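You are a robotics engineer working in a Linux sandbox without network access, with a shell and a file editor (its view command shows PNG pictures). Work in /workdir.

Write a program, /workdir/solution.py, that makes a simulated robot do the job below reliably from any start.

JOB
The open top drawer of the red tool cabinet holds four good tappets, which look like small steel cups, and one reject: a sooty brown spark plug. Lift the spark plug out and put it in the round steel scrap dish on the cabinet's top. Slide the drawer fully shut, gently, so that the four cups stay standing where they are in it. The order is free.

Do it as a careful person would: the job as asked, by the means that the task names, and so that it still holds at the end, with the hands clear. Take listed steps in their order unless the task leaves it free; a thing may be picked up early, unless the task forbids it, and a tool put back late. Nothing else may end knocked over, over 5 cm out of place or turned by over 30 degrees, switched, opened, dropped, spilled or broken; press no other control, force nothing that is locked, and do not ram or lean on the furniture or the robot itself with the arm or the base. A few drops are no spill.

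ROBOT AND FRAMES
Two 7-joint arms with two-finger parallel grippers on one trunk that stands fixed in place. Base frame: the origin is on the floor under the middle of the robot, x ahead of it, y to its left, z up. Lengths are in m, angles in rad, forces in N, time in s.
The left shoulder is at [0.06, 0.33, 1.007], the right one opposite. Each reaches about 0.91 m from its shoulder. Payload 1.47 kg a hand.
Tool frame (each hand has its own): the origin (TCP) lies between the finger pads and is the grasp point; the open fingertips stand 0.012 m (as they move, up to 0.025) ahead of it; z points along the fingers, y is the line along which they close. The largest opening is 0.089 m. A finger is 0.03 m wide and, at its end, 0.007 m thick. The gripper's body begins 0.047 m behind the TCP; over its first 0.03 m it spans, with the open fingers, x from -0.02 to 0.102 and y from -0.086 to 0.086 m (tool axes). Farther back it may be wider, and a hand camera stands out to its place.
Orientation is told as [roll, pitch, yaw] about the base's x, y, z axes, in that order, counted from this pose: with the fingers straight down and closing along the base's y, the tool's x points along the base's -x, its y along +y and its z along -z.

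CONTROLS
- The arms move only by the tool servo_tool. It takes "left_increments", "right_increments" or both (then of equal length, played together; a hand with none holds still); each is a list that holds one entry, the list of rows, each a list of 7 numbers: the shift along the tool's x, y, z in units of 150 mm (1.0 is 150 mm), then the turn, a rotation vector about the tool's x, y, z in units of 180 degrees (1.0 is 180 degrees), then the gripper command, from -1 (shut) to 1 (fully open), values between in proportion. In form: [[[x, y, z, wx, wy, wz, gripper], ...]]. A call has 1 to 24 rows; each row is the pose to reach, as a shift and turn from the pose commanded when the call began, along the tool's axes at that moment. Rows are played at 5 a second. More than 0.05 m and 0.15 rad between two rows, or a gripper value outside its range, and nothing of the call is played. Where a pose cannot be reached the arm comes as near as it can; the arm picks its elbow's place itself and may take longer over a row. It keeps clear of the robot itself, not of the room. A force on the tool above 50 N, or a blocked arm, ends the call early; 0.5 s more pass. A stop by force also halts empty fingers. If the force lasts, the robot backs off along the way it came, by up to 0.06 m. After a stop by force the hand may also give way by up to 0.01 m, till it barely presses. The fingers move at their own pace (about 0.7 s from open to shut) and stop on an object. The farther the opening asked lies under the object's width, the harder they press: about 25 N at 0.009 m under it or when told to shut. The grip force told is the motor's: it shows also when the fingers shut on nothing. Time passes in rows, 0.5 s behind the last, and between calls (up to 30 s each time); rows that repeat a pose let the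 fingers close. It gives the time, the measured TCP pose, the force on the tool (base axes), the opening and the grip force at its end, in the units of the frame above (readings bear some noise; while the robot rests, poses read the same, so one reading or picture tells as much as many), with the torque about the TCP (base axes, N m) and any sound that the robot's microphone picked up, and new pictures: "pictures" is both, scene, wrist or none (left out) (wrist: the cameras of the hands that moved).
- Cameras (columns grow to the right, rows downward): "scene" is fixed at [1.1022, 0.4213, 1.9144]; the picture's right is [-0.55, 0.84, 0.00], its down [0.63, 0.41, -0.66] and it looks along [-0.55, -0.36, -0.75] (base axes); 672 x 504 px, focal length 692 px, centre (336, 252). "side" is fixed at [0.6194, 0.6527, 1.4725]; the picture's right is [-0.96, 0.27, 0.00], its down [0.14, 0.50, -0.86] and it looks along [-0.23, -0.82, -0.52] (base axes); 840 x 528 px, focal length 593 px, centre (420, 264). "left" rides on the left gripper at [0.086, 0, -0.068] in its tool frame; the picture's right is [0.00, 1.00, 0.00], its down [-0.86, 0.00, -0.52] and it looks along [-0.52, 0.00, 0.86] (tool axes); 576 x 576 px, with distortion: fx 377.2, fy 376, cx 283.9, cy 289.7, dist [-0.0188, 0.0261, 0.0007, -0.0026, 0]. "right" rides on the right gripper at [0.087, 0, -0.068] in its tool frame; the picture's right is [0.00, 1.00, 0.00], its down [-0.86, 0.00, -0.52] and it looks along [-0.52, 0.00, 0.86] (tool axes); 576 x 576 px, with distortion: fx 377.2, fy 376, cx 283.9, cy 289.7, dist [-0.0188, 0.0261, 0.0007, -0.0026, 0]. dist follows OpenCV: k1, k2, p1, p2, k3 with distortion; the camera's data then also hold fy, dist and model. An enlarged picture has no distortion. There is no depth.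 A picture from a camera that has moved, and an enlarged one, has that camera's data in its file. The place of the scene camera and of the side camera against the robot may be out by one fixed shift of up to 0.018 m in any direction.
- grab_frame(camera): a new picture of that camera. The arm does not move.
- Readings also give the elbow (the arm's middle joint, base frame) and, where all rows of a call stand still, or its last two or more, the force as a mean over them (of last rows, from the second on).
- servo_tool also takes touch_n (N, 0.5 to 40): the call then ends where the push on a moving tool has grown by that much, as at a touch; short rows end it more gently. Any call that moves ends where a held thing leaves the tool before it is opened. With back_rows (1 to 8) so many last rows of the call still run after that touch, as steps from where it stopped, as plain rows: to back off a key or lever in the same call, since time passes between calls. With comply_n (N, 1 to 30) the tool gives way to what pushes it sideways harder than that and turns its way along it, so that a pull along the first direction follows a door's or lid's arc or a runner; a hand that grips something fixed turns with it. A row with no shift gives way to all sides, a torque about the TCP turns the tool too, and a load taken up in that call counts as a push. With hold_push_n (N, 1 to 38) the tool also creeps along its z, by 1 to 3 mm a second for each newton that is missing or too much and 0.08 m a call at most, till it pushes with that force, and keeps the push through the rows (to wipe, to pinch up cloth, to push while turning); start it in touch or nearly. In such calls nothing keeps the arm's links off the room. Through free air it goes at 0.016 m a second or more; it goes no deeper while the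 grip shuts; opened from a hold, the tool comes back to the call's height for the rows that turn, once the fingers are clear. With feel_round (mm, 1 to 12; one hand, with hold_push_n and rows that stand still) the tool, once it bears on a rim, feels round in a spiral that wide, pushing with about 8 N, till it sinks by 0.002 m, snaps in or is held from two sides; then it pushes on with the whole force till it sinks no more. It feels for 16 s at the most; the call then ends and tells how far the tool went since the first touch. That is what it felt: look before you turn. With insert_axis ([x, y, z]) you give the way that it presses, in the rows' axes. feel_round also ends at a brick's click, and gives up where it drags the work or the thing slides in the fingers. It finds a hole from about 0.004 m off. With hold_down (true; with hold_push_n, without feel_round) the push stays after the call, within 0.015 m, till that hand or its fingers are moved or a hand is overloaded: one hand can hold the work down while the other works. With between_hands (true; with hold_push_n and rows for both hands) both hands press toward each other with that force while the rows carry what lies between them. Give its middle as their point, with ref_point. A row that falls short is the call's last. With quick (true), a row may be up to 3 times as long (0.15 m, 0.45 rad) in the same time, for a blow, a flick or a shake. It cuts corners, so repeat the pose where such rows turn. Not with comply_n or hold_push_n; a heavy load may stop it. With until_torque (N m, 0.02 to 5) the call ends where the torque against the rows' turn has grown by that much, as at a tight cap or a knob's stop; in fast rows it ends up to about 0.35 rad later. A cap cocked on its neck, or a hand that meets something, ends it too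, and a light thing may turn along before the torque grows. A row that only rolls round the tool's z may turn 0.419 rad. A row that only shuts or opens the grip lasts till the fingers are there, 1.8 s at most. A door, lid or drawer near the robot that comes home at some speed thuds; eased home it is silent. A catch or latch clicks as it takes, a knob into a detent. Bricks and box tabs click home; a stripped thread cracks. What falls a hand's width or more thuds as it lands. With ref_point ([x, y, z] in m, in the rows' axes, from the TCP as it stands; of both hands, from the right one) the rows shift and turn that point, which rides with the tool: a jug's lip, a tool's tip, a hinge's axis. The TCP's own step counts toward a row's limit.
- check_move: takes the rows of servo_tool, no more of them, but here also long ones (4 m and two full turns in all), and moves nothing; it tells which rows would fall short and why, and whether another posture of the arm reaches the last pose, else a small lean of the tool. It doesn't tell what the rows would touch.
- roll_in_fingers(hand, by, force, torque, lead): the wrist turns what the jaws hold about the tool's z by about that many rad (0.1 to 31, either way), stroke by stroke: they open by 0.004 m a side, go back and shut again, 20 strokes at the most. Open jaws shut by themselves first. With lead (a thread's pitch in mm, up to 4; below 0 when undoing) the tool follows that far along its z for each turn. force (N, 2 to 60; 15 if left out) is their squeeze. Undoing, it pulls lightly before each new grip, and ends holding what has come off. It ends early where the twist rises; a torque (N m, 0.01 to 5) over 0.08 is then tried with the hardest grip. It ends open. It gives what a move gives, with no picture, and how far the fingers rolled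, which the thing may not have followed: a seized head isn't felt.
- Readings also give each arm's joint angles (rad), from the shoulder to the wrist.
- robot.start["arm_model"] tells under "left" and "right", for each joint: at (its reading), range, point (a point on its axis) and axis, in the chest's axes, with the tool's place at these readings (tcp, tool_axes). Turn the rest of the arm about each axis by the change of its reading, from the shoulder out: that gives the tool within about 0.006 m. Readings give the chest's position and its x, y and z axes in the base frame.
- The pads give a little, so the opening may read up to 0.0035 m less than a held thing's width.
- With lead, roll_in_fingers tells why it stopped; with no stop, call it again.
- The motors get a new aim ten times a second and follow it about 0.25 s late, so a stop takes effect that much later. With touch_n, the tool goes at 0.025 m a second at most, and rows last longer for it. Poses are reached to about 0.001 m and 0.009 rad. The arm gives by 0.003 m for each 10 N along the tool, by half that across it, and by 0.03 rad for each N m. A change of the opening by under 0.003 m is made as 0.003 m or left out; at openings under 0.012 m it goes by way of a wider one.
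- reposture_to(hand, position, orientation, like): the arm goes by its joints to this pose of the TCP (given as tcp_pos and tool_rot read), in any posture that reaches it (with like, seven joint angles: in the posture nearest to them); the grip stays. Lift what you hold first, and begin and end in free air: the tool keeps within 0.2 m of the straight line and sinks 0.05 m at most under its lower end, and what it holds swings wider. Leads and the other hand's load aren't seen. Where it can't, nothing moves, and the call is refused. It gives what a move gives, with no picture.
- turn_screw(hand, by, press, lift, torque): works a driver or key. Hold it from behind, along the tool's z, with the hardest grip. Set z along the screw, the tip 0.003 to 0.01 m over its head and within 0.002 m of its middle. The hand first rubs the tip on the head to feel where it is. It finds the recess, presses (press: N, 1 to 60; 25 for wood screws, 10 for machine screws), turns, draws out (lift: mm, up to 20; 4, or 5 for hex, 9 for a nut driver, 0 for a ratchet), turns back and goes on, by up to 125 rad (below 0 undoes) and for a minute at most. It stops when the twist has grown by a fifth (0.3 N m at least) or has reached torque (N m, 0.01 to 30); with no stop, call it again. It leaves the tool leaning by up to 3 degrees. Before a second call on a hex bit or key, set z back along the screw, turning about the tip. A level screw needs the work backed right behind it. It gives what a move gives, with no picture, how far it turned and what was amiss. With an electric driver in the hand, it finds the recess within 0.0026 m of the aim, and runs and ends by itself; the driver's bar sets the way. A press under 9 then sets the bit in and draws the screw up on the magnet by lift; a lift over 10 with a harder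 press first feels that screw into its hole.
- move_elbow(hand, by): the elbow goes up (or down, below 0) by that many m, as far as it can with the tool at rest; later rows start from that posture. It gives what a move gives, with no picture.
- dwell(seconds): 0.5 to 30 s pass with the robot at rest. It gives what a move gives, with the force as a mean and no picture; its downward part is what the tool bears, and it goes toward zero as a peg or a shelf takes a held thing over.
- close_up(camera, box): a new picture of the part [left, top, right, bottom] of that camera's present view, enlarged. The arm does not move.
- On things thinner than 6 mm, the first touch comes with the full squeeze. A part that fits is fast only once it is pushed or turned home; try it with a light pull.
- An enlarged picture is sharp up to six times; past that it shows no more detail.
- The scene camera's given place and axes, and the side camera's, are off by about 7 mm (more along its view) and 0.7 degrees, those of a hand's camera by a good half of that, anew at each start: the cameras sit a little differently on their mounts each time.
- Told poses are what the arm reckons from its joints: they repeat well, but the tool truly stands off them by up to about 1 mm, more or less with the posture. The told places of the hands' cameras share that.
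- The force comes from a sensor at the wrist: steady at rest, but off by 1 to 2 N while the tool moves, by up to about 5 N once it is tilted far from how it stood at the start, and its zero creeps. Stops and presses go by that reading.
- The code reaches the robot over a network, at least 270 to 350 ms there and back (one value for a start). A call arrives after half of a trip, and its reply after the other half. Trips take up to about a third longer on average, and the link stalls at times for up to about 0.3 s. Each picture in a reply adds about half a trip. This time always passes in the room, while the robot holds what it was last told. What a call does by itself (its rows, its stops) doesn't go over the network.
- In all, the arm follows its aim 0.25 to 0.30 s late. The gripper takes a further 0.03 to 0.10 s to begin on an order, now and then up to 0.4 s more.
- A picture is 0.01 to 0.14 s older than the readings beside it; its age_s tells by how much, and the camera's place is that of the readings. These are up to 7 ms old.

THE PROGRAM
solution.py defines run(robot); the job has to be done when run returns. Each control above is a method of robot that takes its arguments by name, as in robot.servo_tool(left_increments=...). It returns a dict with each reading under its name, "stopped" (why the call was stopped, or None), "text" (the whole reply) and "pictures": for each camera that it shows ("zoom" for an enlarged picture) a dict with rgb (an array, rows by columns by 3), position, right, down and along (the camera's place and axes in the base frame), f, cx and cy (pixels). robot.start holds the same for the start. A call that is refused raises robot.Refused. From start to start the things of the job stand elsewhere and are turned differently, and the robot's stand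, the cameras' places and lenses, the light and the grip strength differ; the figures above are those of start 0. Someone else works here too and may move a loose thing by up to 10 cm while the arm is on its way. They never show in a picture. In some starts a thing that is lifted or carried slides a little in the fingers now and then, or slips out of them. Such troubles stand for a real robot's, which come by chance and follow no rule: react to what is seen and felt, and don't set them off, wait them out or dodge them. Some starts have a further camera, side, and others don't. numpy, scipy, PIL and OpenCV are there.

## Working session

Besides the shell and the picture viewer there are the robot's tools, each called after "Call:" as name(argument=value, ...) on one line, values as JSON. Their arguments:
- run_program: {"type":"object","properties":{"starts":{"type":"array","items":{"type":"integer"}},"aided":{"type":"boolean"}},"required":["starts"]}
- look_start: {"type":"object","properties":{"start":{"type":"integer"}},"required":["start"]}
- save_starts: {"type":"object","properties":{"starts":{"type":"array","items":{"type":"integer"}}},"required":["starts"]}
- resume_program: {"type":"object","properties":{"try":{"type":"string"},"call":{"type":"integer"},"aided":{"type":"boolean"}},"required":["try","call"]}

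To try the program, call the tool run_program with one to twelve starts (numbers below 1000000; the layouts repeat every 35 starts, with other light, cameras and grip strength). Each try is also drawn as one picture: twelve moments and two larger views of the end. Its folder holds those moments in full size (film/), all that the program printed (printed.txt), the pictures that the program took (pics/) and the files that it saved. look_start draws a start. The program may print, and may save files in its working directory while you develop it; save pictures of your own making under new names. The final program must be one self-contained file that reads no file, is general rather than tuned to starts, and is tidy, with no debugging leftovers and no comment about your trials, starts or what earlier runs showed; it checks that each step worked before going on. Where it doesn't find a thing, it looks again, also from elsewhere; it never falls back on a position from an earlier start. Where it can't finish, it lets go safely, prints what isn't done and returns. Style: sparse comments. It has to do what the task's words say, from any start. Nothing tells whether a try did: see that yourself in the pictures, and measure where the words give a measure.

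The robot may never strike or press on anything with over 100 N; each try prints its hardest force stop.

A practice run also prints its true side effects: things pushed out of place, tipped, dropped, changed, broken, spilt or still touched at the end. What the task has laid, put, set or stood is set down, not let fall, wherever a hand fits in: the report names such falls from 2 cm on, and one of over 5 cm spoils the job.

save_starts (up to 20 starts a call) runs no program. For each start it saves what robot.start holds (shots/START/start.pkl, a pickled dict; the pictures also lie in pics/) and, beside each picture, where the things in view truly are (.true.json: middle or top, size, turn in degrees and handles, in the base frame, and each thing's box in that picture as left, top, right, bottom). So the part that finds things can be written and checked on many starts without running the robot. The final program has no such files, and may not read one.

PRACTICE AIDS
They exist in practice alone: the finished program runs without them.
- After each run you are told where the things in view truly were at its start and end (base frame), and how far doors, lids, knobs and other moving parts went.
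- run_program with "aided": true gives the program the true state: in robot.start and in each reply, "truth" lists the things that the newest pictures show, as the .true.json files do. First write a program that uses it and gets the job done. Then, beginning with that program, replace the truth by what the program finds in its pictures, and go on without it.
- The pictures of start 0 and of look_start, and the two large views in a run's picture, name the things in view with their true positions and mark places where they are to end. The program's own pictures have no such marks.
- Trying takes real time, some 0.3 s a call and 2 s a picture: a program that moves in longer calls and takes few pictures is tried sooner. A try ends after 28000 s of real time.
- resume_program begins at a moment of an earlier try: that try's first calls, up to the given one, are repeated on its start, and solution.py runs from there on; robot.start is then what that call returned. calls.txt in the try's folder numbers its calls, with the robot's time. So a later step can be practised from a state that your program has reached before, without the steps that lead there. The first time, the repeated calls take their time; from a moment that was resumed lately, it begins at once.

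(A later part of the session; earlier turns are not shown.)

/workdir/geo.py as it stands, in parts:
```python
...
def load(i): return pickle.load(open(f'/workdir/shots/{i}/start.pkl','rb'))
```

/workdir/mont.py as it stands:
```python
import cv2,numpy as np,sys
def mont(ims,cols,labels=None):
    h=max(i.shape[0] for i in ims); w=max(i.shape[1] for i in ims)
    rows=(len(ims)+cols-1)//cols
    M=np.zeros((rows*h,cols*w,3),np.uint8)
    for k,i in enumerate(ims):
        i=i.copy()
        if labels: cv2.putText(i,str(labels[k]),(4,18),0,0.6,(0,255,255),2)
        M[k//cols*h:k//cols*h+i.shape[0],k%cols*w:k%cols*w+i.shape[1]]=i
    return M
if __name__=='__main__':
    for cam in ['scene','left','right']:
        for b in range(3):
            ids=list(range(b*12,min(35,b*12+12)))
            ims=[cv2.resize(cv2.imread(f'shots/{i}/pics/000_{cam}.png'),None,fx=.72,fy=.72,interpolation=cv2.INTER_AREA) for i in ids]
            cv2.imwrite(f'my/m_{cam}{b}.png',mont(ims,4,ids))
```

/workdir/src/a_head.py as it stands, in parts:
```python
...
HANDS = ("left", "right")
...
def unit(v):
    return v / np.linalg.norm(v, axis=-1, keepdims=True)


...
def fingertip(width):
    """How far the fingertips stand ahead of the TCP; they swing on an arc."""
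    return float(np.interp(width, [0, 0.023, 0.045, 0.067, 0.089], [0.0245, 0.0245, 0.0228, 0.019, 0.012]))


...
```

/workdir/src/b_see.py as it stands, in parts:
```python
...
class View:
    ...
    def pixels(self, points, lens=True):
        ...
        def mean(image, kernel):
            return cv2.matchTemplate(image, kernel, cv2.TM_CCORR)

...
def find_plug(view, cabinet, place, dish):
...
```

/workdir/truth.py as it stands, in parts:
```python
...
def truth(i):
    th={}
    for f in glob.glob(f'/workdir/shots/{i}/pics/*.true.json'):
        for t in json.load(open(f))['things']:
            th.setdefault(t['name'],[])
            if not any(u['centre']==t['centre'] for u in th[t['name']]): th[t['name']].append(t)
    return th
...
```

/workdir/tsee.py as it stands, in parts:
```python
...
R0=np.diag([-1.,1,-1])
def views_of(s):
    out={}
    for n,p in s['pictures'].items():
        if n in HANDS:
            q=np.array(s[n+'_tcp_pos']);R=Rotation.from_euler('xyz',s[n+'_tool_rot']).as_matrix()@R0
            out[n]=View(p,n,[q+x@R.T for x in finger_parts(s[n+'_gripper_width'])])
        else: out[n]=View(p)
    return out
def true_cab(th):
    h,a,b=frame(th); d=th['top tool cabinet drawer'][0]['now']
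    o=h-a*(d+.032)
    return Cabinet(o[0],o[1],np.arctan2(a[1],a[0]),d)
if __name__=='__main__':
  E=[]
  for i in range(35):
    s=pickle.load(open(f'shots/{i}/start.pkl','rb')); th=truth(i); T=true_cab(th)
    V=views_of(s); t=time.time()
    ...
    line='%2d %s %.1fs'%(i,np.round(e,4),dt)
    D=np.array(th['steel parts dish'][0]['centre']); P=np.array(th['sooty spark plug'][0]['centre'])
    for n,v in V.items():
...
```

View /workdir/my/a.png

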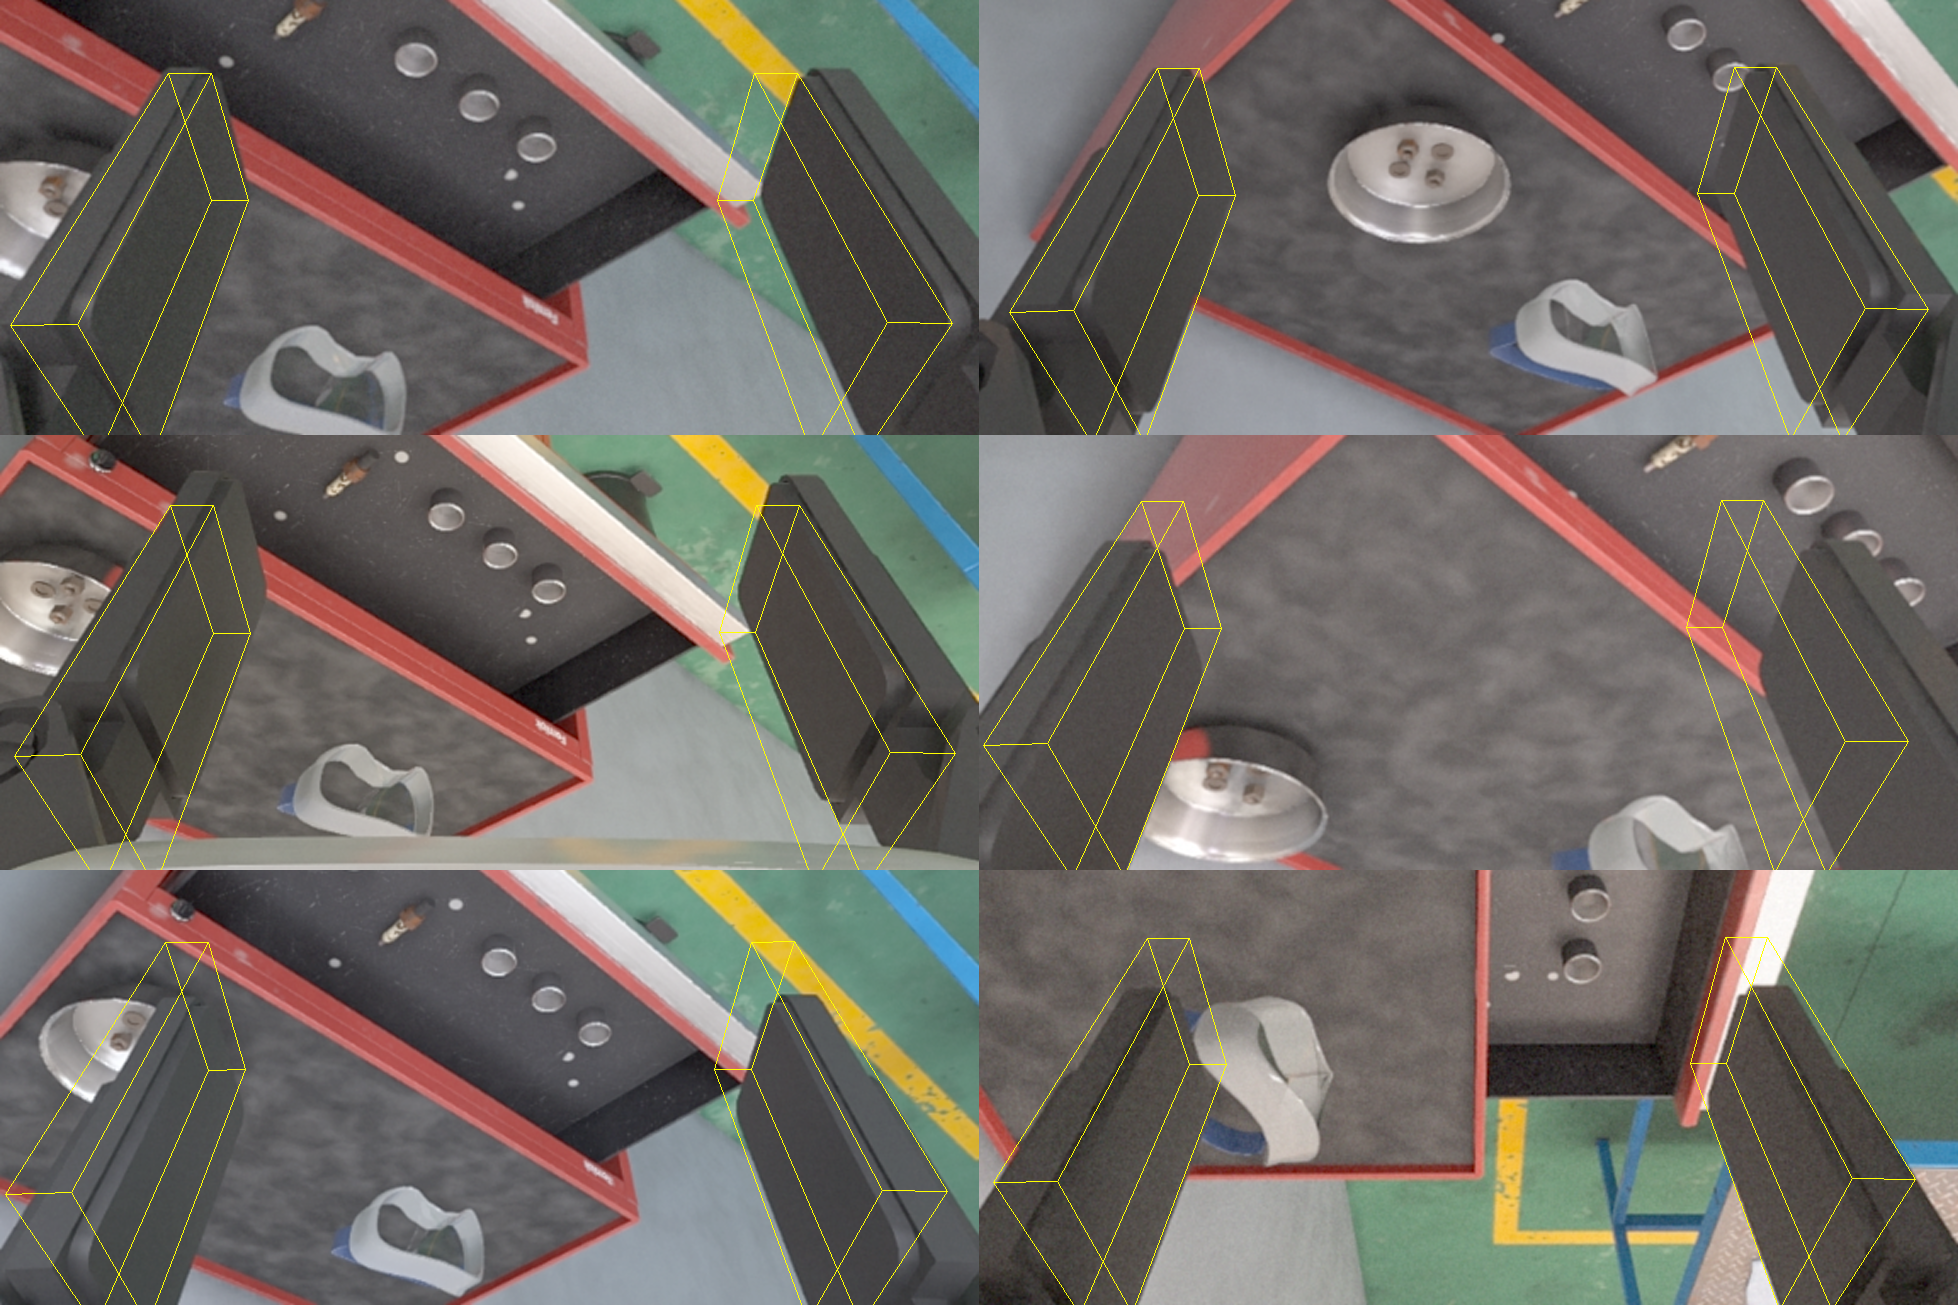

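```bash
cd /workdir; cat > t3.py <<'E'
from tsee import *
from mont import mont
def finger_outline(width,X=.016,T=.0063,dz=0,dy=0):
    half, tip = width / 2+dy, fingertip(width)+dz
    edges = [([X, half + T, tip - 0.003], [X, half + T, tip - 0.014], [0, 1, 0], 5),
             ([X, half + 0.0025, tip], [X, half + 0.005, tip], [1, 0, 1], 4),
             ([0.011, half, tip], [-0.011, half, tip], [0, -1, 0], 8),
             ([-X, half, tip - 0.005], [-X, half, tip - 0.032], [0, -1, 0], 8)]
    rows = np.vstack([np.stack([np.linspace(a, b, n), np.tile(unit(np.subtract(b, a)), (n, 1)), np.tile(out, (n, 1))], 1) for a, b, out, n in edges])
    return np.vstack([rows, rows * [1, -1, 1]])
def mount_shift(view,q,R,width,**kw):
    points, along, outward = np.moveaxis(finger_outline(width,**kw) @ R.T, 1, 0)
    points = points+q
    here=view.pixels(points)
    normal = unit(view.pixels(points + 0.001 * along) - here)[:, ::-1] * [1, -1]
    normal *= np.sign(np.sum(normal * (view.pixels(points + 0.001 * outward) - here), 1))[:, None]
    shift=np.zeros(3)
    for span,step,blur in ((0.014,0.001,2.5),(0.0015,0.00025,1.0)):
        k=np.arange(-span,span+step/2,step)
        shifts=shift+np.stack(np.meshgrid(k,k,1.5*k),-1).reshape(-1,3)
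        uv=np.float32(view.pixels(points-(shifts@view.axes)[:,None])-.5)
        gy,gx=np.gradient(cv2.GaussianBlur(view.log,(0,0),blur)*blur,axis=(0,1))
        rise=sum(cv2.remap(g,uv,None,cv2.INTER_LINEAR)*n[:,None] for g,n in zip((gx,gy),normal.T))
        rise=np.maximum(rise.max(-1),0)
        score=(rise/(rise+0.08)).mean(1)
        shift=shifts[np.argmax(score)]
    return shift,score.max()
if __name__=='__main__':
  ims=[];S=[];E0=[];E1=[]
  for i in range(35):
    s=pickle.load(open(f'shots/{i}/start.pkl','rb')); th=truth(i); T=true_cab(th); P=np.array(th['sooty spark plug'][0]['centre'])
    for n in HANDS:
        v=views_of(s)[n]
        q=np.array(s[n+'_tcp_pos']);R=Rotation.from_euler('xyz',s[n+'_tool_rot']).as_matrix()@R0
        sh,sc=mount_shift(v,q,R,s[n+'_gripper_width']); S.append(sh)
        p0=find_plug(v,T,'drawer',P); v.position=v.position+sh@v.axes; p1=find_plug(v,T,'drawer',P)
        if p0 and p1 and p1.score>.5: E0.append((p0.middle-P)[:2]);E1.append((p1.middle-P)[:2])
        print(i,n,np.round(sh*1000,1),round(sc,2),p0 and np.round(1000*(p0.middle-P)[:2]),p1 and np.round(1000*(p1.middle-P)[:2]))
        im=(255*(v.cam['rgb'][:,:,::-1]/255.)**.6).astype(np.uint8).copy()
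        for u in v.pixels(q+finger_outline(s[n+'_gripper_width'])[:,0]@R.T): cv2.circle(im,tuple(np.int32(u)),1,(0,255,255),-1)
        ims.append(im[325:545,50:526])
  cv2.imwrite('my/a.png',mont(ims[:36],4,list(range(36))));cv2.imwrite('my/b.png',mont(ims[36:],4,list(range(36,70))))
  print(np.mean(S,0),np.std(S,0)); print(np.mean(E0,0),np.std(E0,0),np.mean(E1,0),np.std(E1,0))
E
python3 t3.py; python3 - <<'E'
import pickle,glob,numpy as np
from scipy.spatial.transform import Rotation
for f in sorted(glob.glob('/workdir/runs/00[45]*/x*.pkl')):
    s=pickle.load(open(f,'rb'))
    for n in('left','right'):
        if n in s['pictures']:
            q=np.array(s[n+'_tcp_pos']);R=Rotation.from_euler('xyz',s[n+'_tool_rot']).as_matrix()@np.diag([-1.,1,-1]);c=s['pictures'][n]
            print(n,np.round(R.T@(c['position']-q),4),np.round(c['along']@R,4))
E
```

```text
0 left [-3.8  3.7  9. ] 0.53 [2. 1.] [ 5. -1.]
0 right [-1.3  2.2  3.7] 0.45 [-11.  -3.] [-9. -5.]
1 left [ 3.   3.2 -1.5] 0.43 [-2. -4.] [ 2. -2.]
1 right [ 0.5 -1.  -4.1] 0.47 [ 2. -1.] [0. 0.]
2 left [-1.5 -0.  -5.3] 0.51 [ 4. -3.] [ 4. -8.]
2 right [-0.3 -4.8  6.7] 0.57 [5. 5.] [1. 3.]
3 left [-0.   5.5 -1.9] 0.56 [-7.  3.] [0. 2.]
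3 right [ 2.7 -4.3 14.6] 0.5 [4. 1.] [-4. -2.]
4 left [-2.5 -0.8  4.1] 0.54 [-2.  2.] [-3.  1.]
4 right [ 0.2 -0.8 -3. ] 0.52 [3. 1.] [1. 2.]
5 left [-2.8 -0.8  1.5] 0.58 [4. 3.] [2. 1.]
5 right [-1.3 -6.   4.5] 0.45 [12.  4.] [4. 1.]
6 left [-0.8  2.5  4.5] 0.57 [-3.  3.] [-0.  2.]
6 right [ 0.2  0.5 -0.4] 0.61 None None
7 left [-3.   6.5 -0.4] 0.5 [-16.   9.] [-7.  5.]
7 right [ 0.5  3.5 -4.5] 0.5 [-0. -1.] [4. 1.]
8 left [-3.8  2.7 -1.9] 0.61 [-5.  8.] [-1.  4.]
8 right [-4.5 -0.5 18.7] 0.44 [ 3. 12.] [-1.  0.]
9 left [-2.3  2.2  1.1] 0.52 [-0.  4.] [2. 2.]
9 right [-0.3  1.2  3. ] 0.51 None None
10 left [ 1.  -2.3  6. ] 0.49 [-0. -5.] [-2.  1.]
10 right [-0.3 -2.5  1.5] 0.58 [7. 0.] [4. 0.]
11 left [ 2.5 -1.3  4.5] 0.52 [ 4. -6.] [ 3. -3.]
11 right [ 1.5 -5.   7.5] 0.47 [ 6. -0.] [-1. -3.]
12 left [ 0.7  2.5 -0. ] 0.6 [ 2. -3.] [ 4. -2.]
12 right [-2.   2.2  1.1] 0.47 [-7.  0.] [-4. -2.]
13 left [-2.   0.5 11.2] 0.55 [2. 1.] [ 2. -0.]
13 right [-1.3  0.5 -3. ] 0.56 [-1. -2.] [-1. -1.]
14 left [-3.   0.7  3.4] 0.62 [-1.  5.] [-1.  3.]
14 right [ 4.5 -5.3  9.4] 0.57 [5. 2.] [-2.  2.]
15 left [1.7 1.7 2.2] 0.59 [-3. -4.] [-1. -2.]
15 right [ 0.2 -0.   0.7] 0.53 [1. 1.] [1. 1.]
16 left [ 3.  -1.   5.2] 0.59 None None
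16 right [5.5 0.2 0.7] 0.64 [-1. -5.] [-1.  0.]
17 left [-1.8 -6.3  4.5] 0.52 [19. -1.] [10. -2.]
17 right [ 2.  -1.  -5.6] 0.46 [-4. -5.] [-4. -2.]
18 left [-1.3  0.7 -3. ] 0.59 [-8.  2.] [-6. -0.]
18 right [ 0.5 -6.3 -1.1] 0.53 [ 8. -3.] [ 1. -4.]
19 left [0.7 2.7 7.1] 0.57 [-1. -1.] [2. 1.]
19 right [ 1.7 -0.5 -3.8] 0.49 [-2. -5.] [-3. -2.]
20 left [-1.8  3.5  1.9] 0.55 [-3. -0.] [ 1. -2.]
20 right [ 1.2 -3.5  4.5] 0.44 [6. 1.] [1. 0.]
21 left [ 1.7 -2.   9.4] 0.52 [ 7. -7.] [ 3. -2.]
21 right [ 0.5 -4.3 -7.1] 0.47 [ 5. -1.] [-0.  1.]
22 left [-1.  -1.  -4.9] 0.51 [8. 2.] [8. 0.]
22 right [-2.8 -0.   5.6] 0.5 [0. 4.] [ 0. -0.]
23 left [-2.5  2.   1.1] 0.54 [1. 1.] [ 4. -2.]
23 right [-1.5 -1.   3.4] 0.49 [5. 4.] [3. 2.]
24 left [4.7 1.  7.9] 0.54 [ 7. -6.] [7. 1.]
24 right [-0.  -0.3  3.7] 0.47 [2. 6.] [1. 5.]
25 left [2.2 0.5 1.5] 0.58 [-0. -5.] [ 1. -2.]
25 right [-0.8  3.7  1.9] 0.55 [-5.  4.] [-0.  3.]
26 left [ 1.  -2.5  4.9] 0.46 [ 6. -1.] [ 3. -0.]
26 right [ 5.  -1.5  8.2] 0.49 [ 6. -5.] [ 4. -2.]
27 left [-0.3  1.7  1.1] 0.52 [3. 5.] [4. 5.]
27 right [-0.8 -0.3  1.9] 0.42 [-2. -0.] [-2. -2.]
28 left [ 3.  -1.5  7.1] 0.56 [ 3. -7.] [ 1. -2.]
28 right [-2.5 -5.   6. ] 0.53 [7. 8.] [0. 3.]
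29 left [0.2 0.5 8.2] 0.45 [-4. -5.] [-4. -2.]
29 right [ 0.5 -3.  -0.8] 0.43 [8. 1.] [5. 2.]
30 left [ 1.7  2.  -7.5] 0.56 [-7. -0.] [-4.  0.]
30 right [-6.5 -1.8 -3.4] 0.45 [2. 6.] [0. 0.]
31 left [ 0.2 -1.3  5.2] 0.53 [7. 5.] [4. 6.]
31 right [-1.  -2.   2.6] 0.48 [7. 4.] [5. 2.]
32 left [-1.3  1.2 -1.1] 0.44 [ 1. -1.] [ 3. -3.]
32 right [-1.  -0.3  8.6] 0.53 [5. 8.] [4. 5.]
33 left [ 3.7  3.2 -0. ] 0.58 [-6. -4.] [-1. -0.]
33 right [ 1.2 -1.3 -0. ] 0.48 [3. 0.] [2. 2.]
34 left [-4.8 -0.5  6.7] 0.61 [6. 1.] [ 4. -2.]
34 right [ 1.5 -1.3  5.2] 0.5 [ 2. -1.] [-0. -2.]
[-8.21428571e-05 -2.64285714e-04  2.56607143e-03] [0.00235308 0.00273466 0.00496468]
[0.00143688 0.00049732] [0.0055085  0.00416053] [8.84598661e-04 9.48059135e-05] [0.0033739  0.00250497]
right [ 0.0871 -0.0017 -0.0687] [-5.175e-01  5.000e-04  8.557e-01]
right [ 0.0866 -0.0017 -0.0688] [-0.5163 -0.0013  0.8564]
right [ 0.0865 -0.0018 -0.0687] [-5.171e-01  6.000e-04  8.559e-01]
right [ 0.0867 -0.0016 -0.0688] [-5.17e-01  2.00e-04  8.56e-01]
right [ 0.0869 -0.0017 -0.0685] [-5.176e-01  8.000e-04  8.556e-01]
right [ 0.0873 -0.0012 -0.0694] [-0.518   0.0011  0.8554]
left [ 0.0874 -0.0008 -0.0672] [-0.5171  0.001   0.856 ]
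left [ 0.0875 -0.0008 -0.0674] [-0.5174 -0.      0.8558]
left [ 0.0872 -0.0009 -0.0671] [-0.5161  0.001   0.8564]
right [ 0.0865 -0.0015 -0.0689] [-5.168e-01  6.000e-04  8.562e-01]
right [ 0.0863 -0.0018 -0.0688] [-5.163e-01  3.000e-04  8.564e-01]
right [ 0.0867 -0.0016 -0.069 ] [-5.168e-01  4.000e-04  8.561e-01]
right [ 0.0881 -0.     -0.0687] [-5.163e-01  5.000e-04  8.563e-01]
right [ 0.088   0.0003 -0.0687] [-5.161e-01 -5.000e-04  8.566e-01]
right [ 0.0882 -0.     -0.0688] [-5.164e-01 -5.000e-04  8.564e-01]
```

View /workdir/my/a.png

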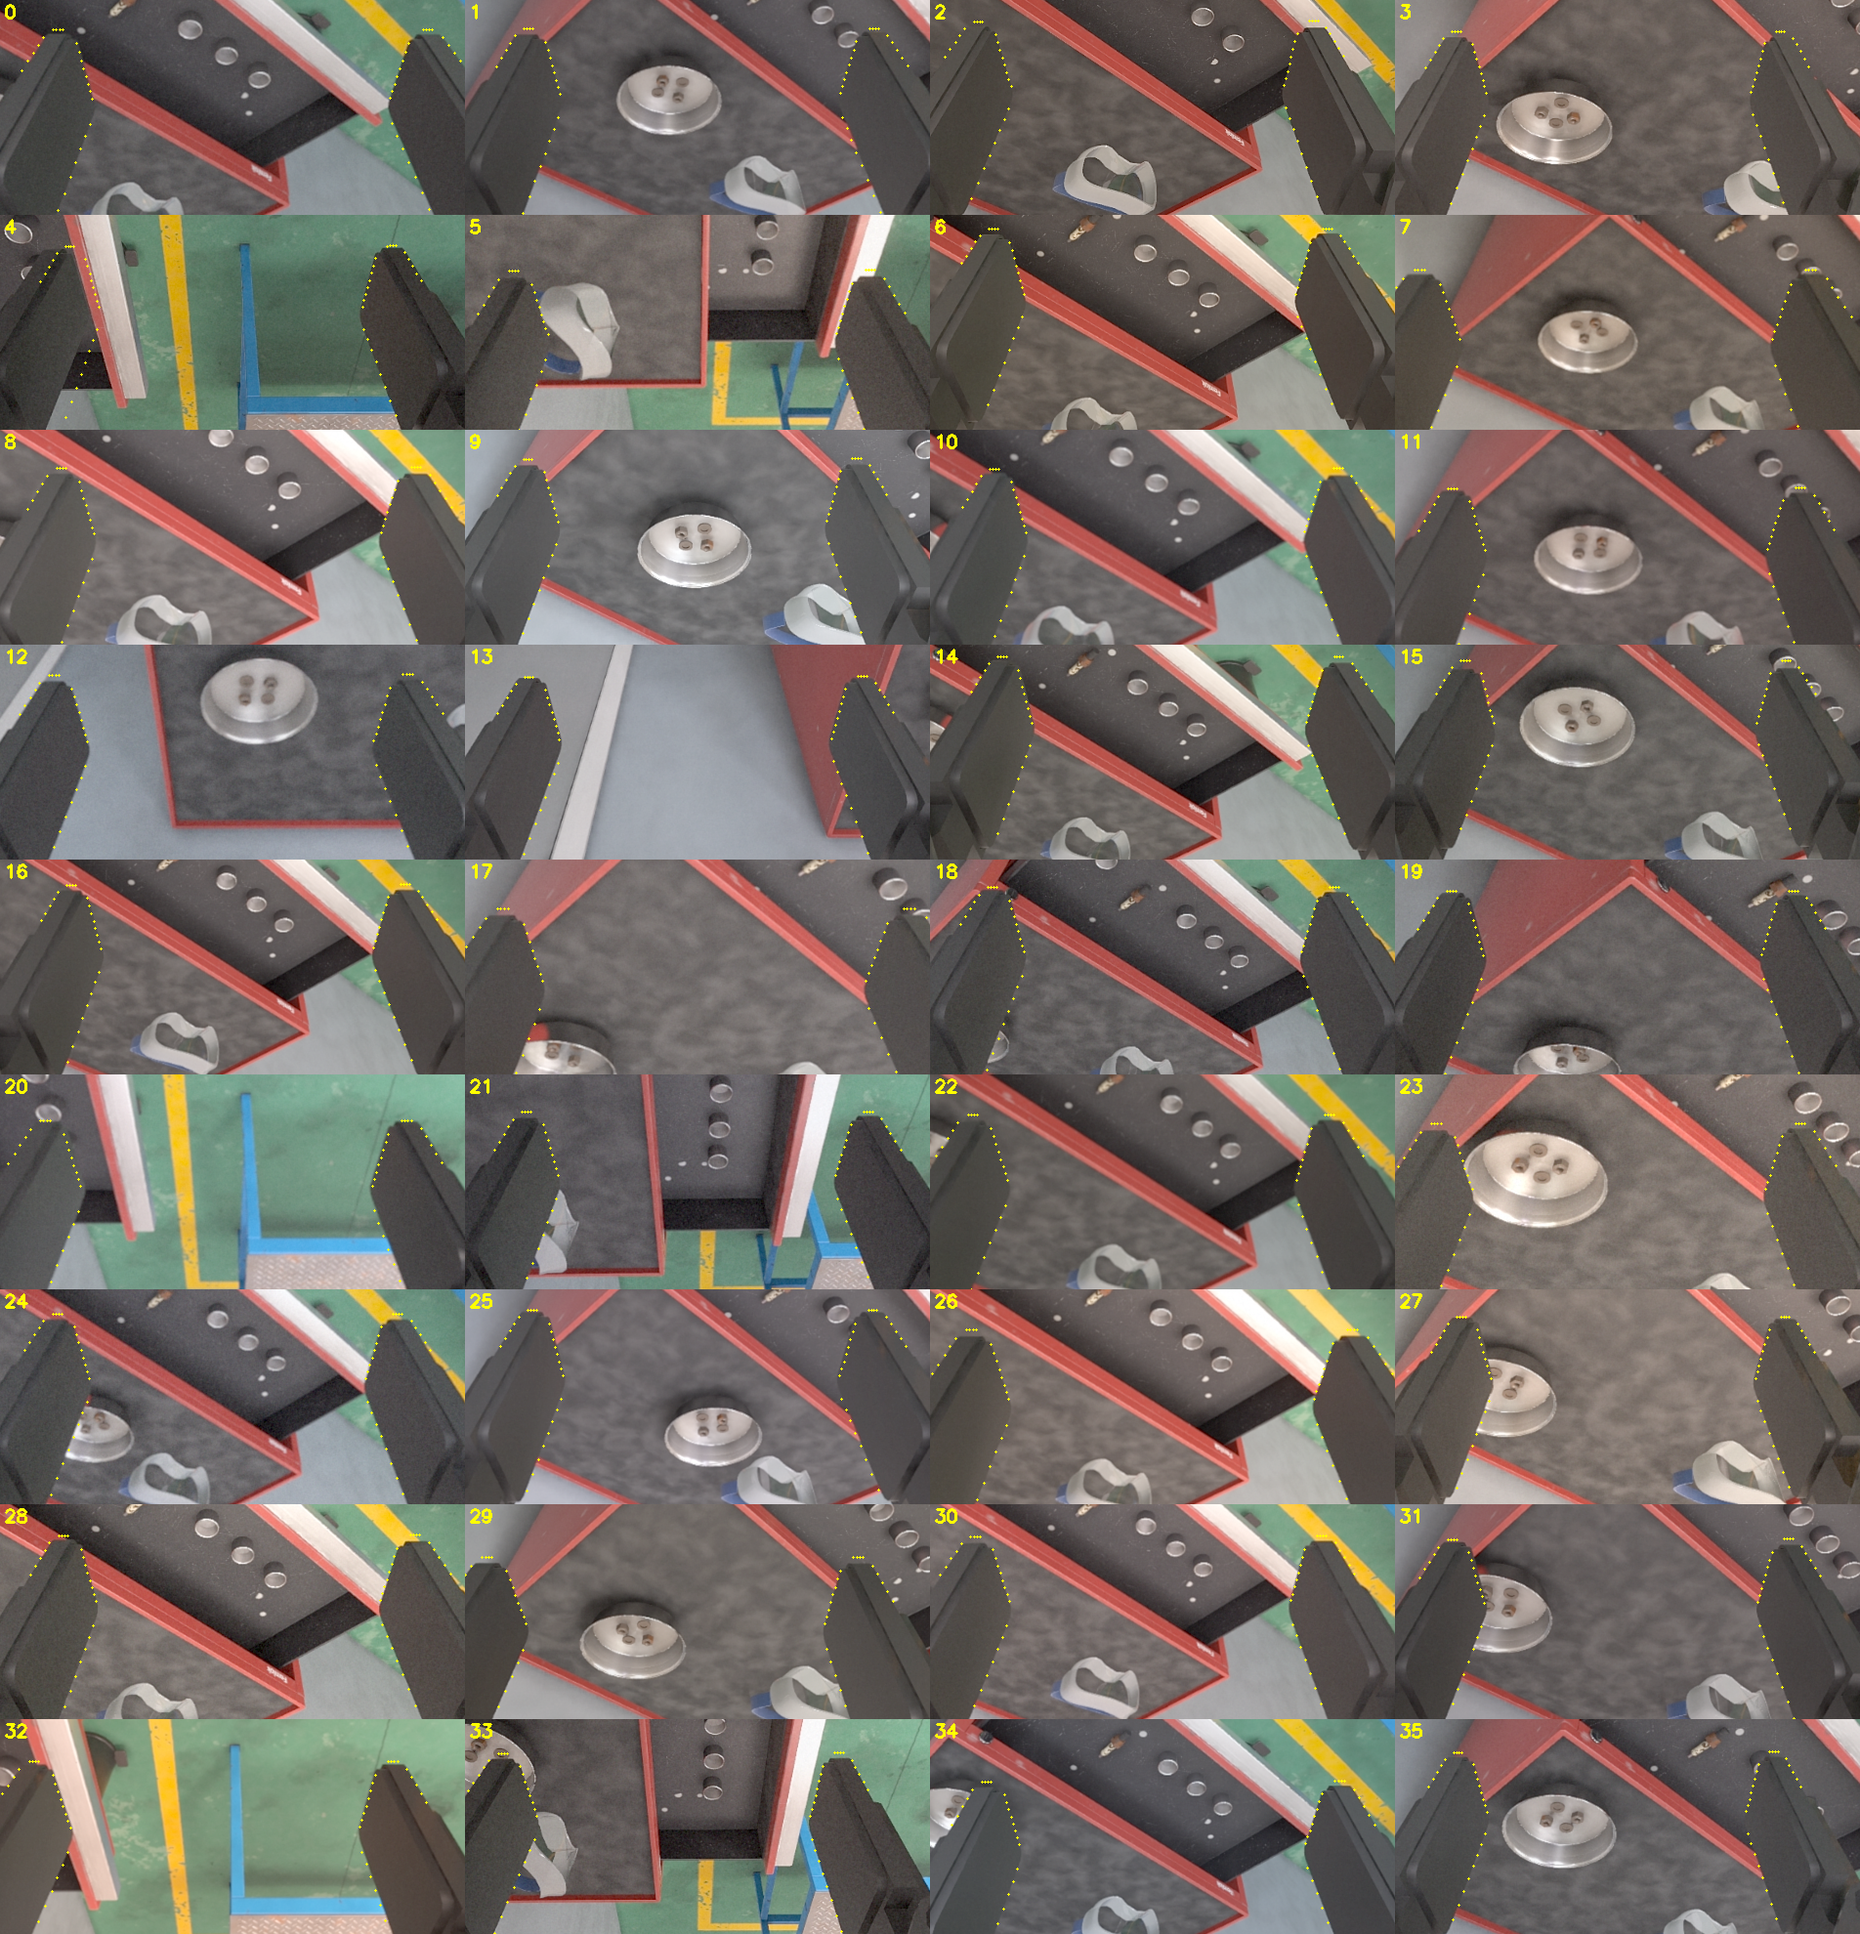

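```bash
cd /workdir; cat > t4.py <<'E'
from t3 import *
import t3
data=[]
for i in range(0,35,2):
    s=pickle.load(open(f'shots/{i}/start.pkl','rb'))
    for n in HANDS:
        v=views_of(s)[n]
        q=np.array(s[n+'_tcp_pos']);R=Rotation.from_euler('xyz',s[n+'_tool_rot']).as_matrix()@R0
        sh,_=mount_shift(v,q,R,s[n+'_gripper_width'],X=.015)
        g=np.gradient(cv2.GaussianBlur(v.log,(0,0),1.),axis=(0,1))
        data.append((v,q,R,s[n+'_gripper_width'],sh,g))
def outline(width,X,T,c,dy):
    half, tip = width / 2+dy, fingertip(width)
    edges = [([X, half + T, tip - 0.004], [X, half + T, tip - 0.012], [0, 1, 0], 5),
             ([X-c, half + 0.0025, tip-c], [X-c, half + 0.005, tip-c], [1, 0, 1], 4),
             ([0.011, half, tip], [-0.011, half, tip], [0, -1, 0], 8),
             ([-X, half, tip - 0.005], [-X, half, tip - 0.032], [0, -1, 0], 8)]
    rows = np.vstack([np.stack([np.linspace(a, b, n), np.tile(unit(np.subtract(b, a)), (n, 1)), np.tile(out, (n, 1))], 1) for a, b, out, n in edges])
    return np.vstack([rows, rows * [1, -1, 1]])
k=np.arange(-.0012,.0013,.0002); G=np.stack(np.meshgrid(k,k,2.5*k),-1).reshape(-1,3)
def ev(p):
    tot=[];S=[]
    for v,q,R,w,sh,(gy,gx) in data:
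        points, along, outward = np.moveaxis(outline(w,*p) @ R.T, 1, 0); points=points+q
        here=v.pixels(points)
        normal = unit(v.pixels(points + 0.001 * along) - here)[:, ::-1] * [1, -1]
        normal *= np.sign(np.sum(normal * (v.pixels(points + 0.001 * outward) - here), 1))[:, None]
        uv=np.float32(v.pixels(points-((G+sh)@v.axes)[:,None])-.5)
        rise=np.maximum(sum(cv2.remap(g,uv,None,cv2.INTER_LINEAR)*n[:,None] for g,n in zip((gx,gy),normal.T)).max(-1),0)
        sc=(rise/(rise+.08)).mean(1); tot.append(sc.max()); S.append(G[sc.argmax()]+sh)
    return np.mean(tot),np.mean(S,0)
p=[.015,.0063,.0005,0]
for it in range(2):
  for j,ds in enumerate([.0003,.0003,.0003,.0003]):
    res=[]
    for m in range(-3,4):
        pp=list(p);pp[j]+=m*ds; res.append((*ev(pp),pp))
    print(j,[round(r[0],3) for r in res]); b=max(res,key=lambda r:r[0]); p=b[2]; print(np.round(p,4),b[1])
E
python3 t4.py
```

```text
0 [np.float64(0.467), np.float64(0.506), np.float64(0.552), np.float64(0.587), np.float64(0.604), np.float64(0.603), np.float64(0.587)]
[0.0153 0.0063 0.0005 0.    ] [-0.00030139 -0.0002625   0.00334375]
1 [np.float64(0.525), np.float64(0.552), np.float64(0.582), np.float64(0.604), np.float64(0.616), np.float64(0.619), np.float64(0.611)]
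[0.0153 0.0069 0.0005 0.    ] [-0.00029583 -0.00048472  0.00294097]
2 [np.float64(0.554), np.float64(0.584), np.float64(0.607), np.float64(0.619), np.float64(0.617), np.float64(0.601), np.float64(0.575)]
[0.0153 0.0069 0.0005 0.    ] [-0.00029583 -0.00048472  0.00294097]
3 [np.float64(0.593), np.float64(0.606), np.float64(0.613), np.float64(0.619), np.float64(0.619), np.float64(0.619), np.float64(0.614)]
[0.0153 0.0069 0.0005 0.0003] [-0.00030139 -0.00064583  0.00220486]
0 [np.float64(0.547), np.float64(0.588), np.float64(0.612), np.float64(0.619), np.float64(0.611), np.float64(0.584), np.float64(0.539)]
[0.0153 0.0069 0.0005 0.0003] [-0.00030139 -0.00064583  0.00220486]
1 [np.float64(0.571), np.float64(0.597), np.float64(0.613), np.float64(0.619), np.float64(0.618), np.float64(0.605), np.float64(0.584)]
[0.0153 0.0069 0.0005 0.0003] [-0.00030139 -0.00064583  0.00220486]
2 [np.float64(0.558), np.float64(0.587), np.float64(0.609), np.float64(0.619), np.float64(0.617), np.float64(0.602), np.float64(0.576)]
[0.0153 0.0069 0.0005 0.0003] [-0.00030139 -0.00064583  0.00220486]
3 [np.float64(0.606), np.float64(0.613), np.float64(0.619), np.float64(0.619), np.float64(0.619), np.float64(0.614), np.float64(0.596)]
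[0.0153 0.0069 0.0005 0.0003] [-0.00030139 -0.00064583  0.00220486]
```

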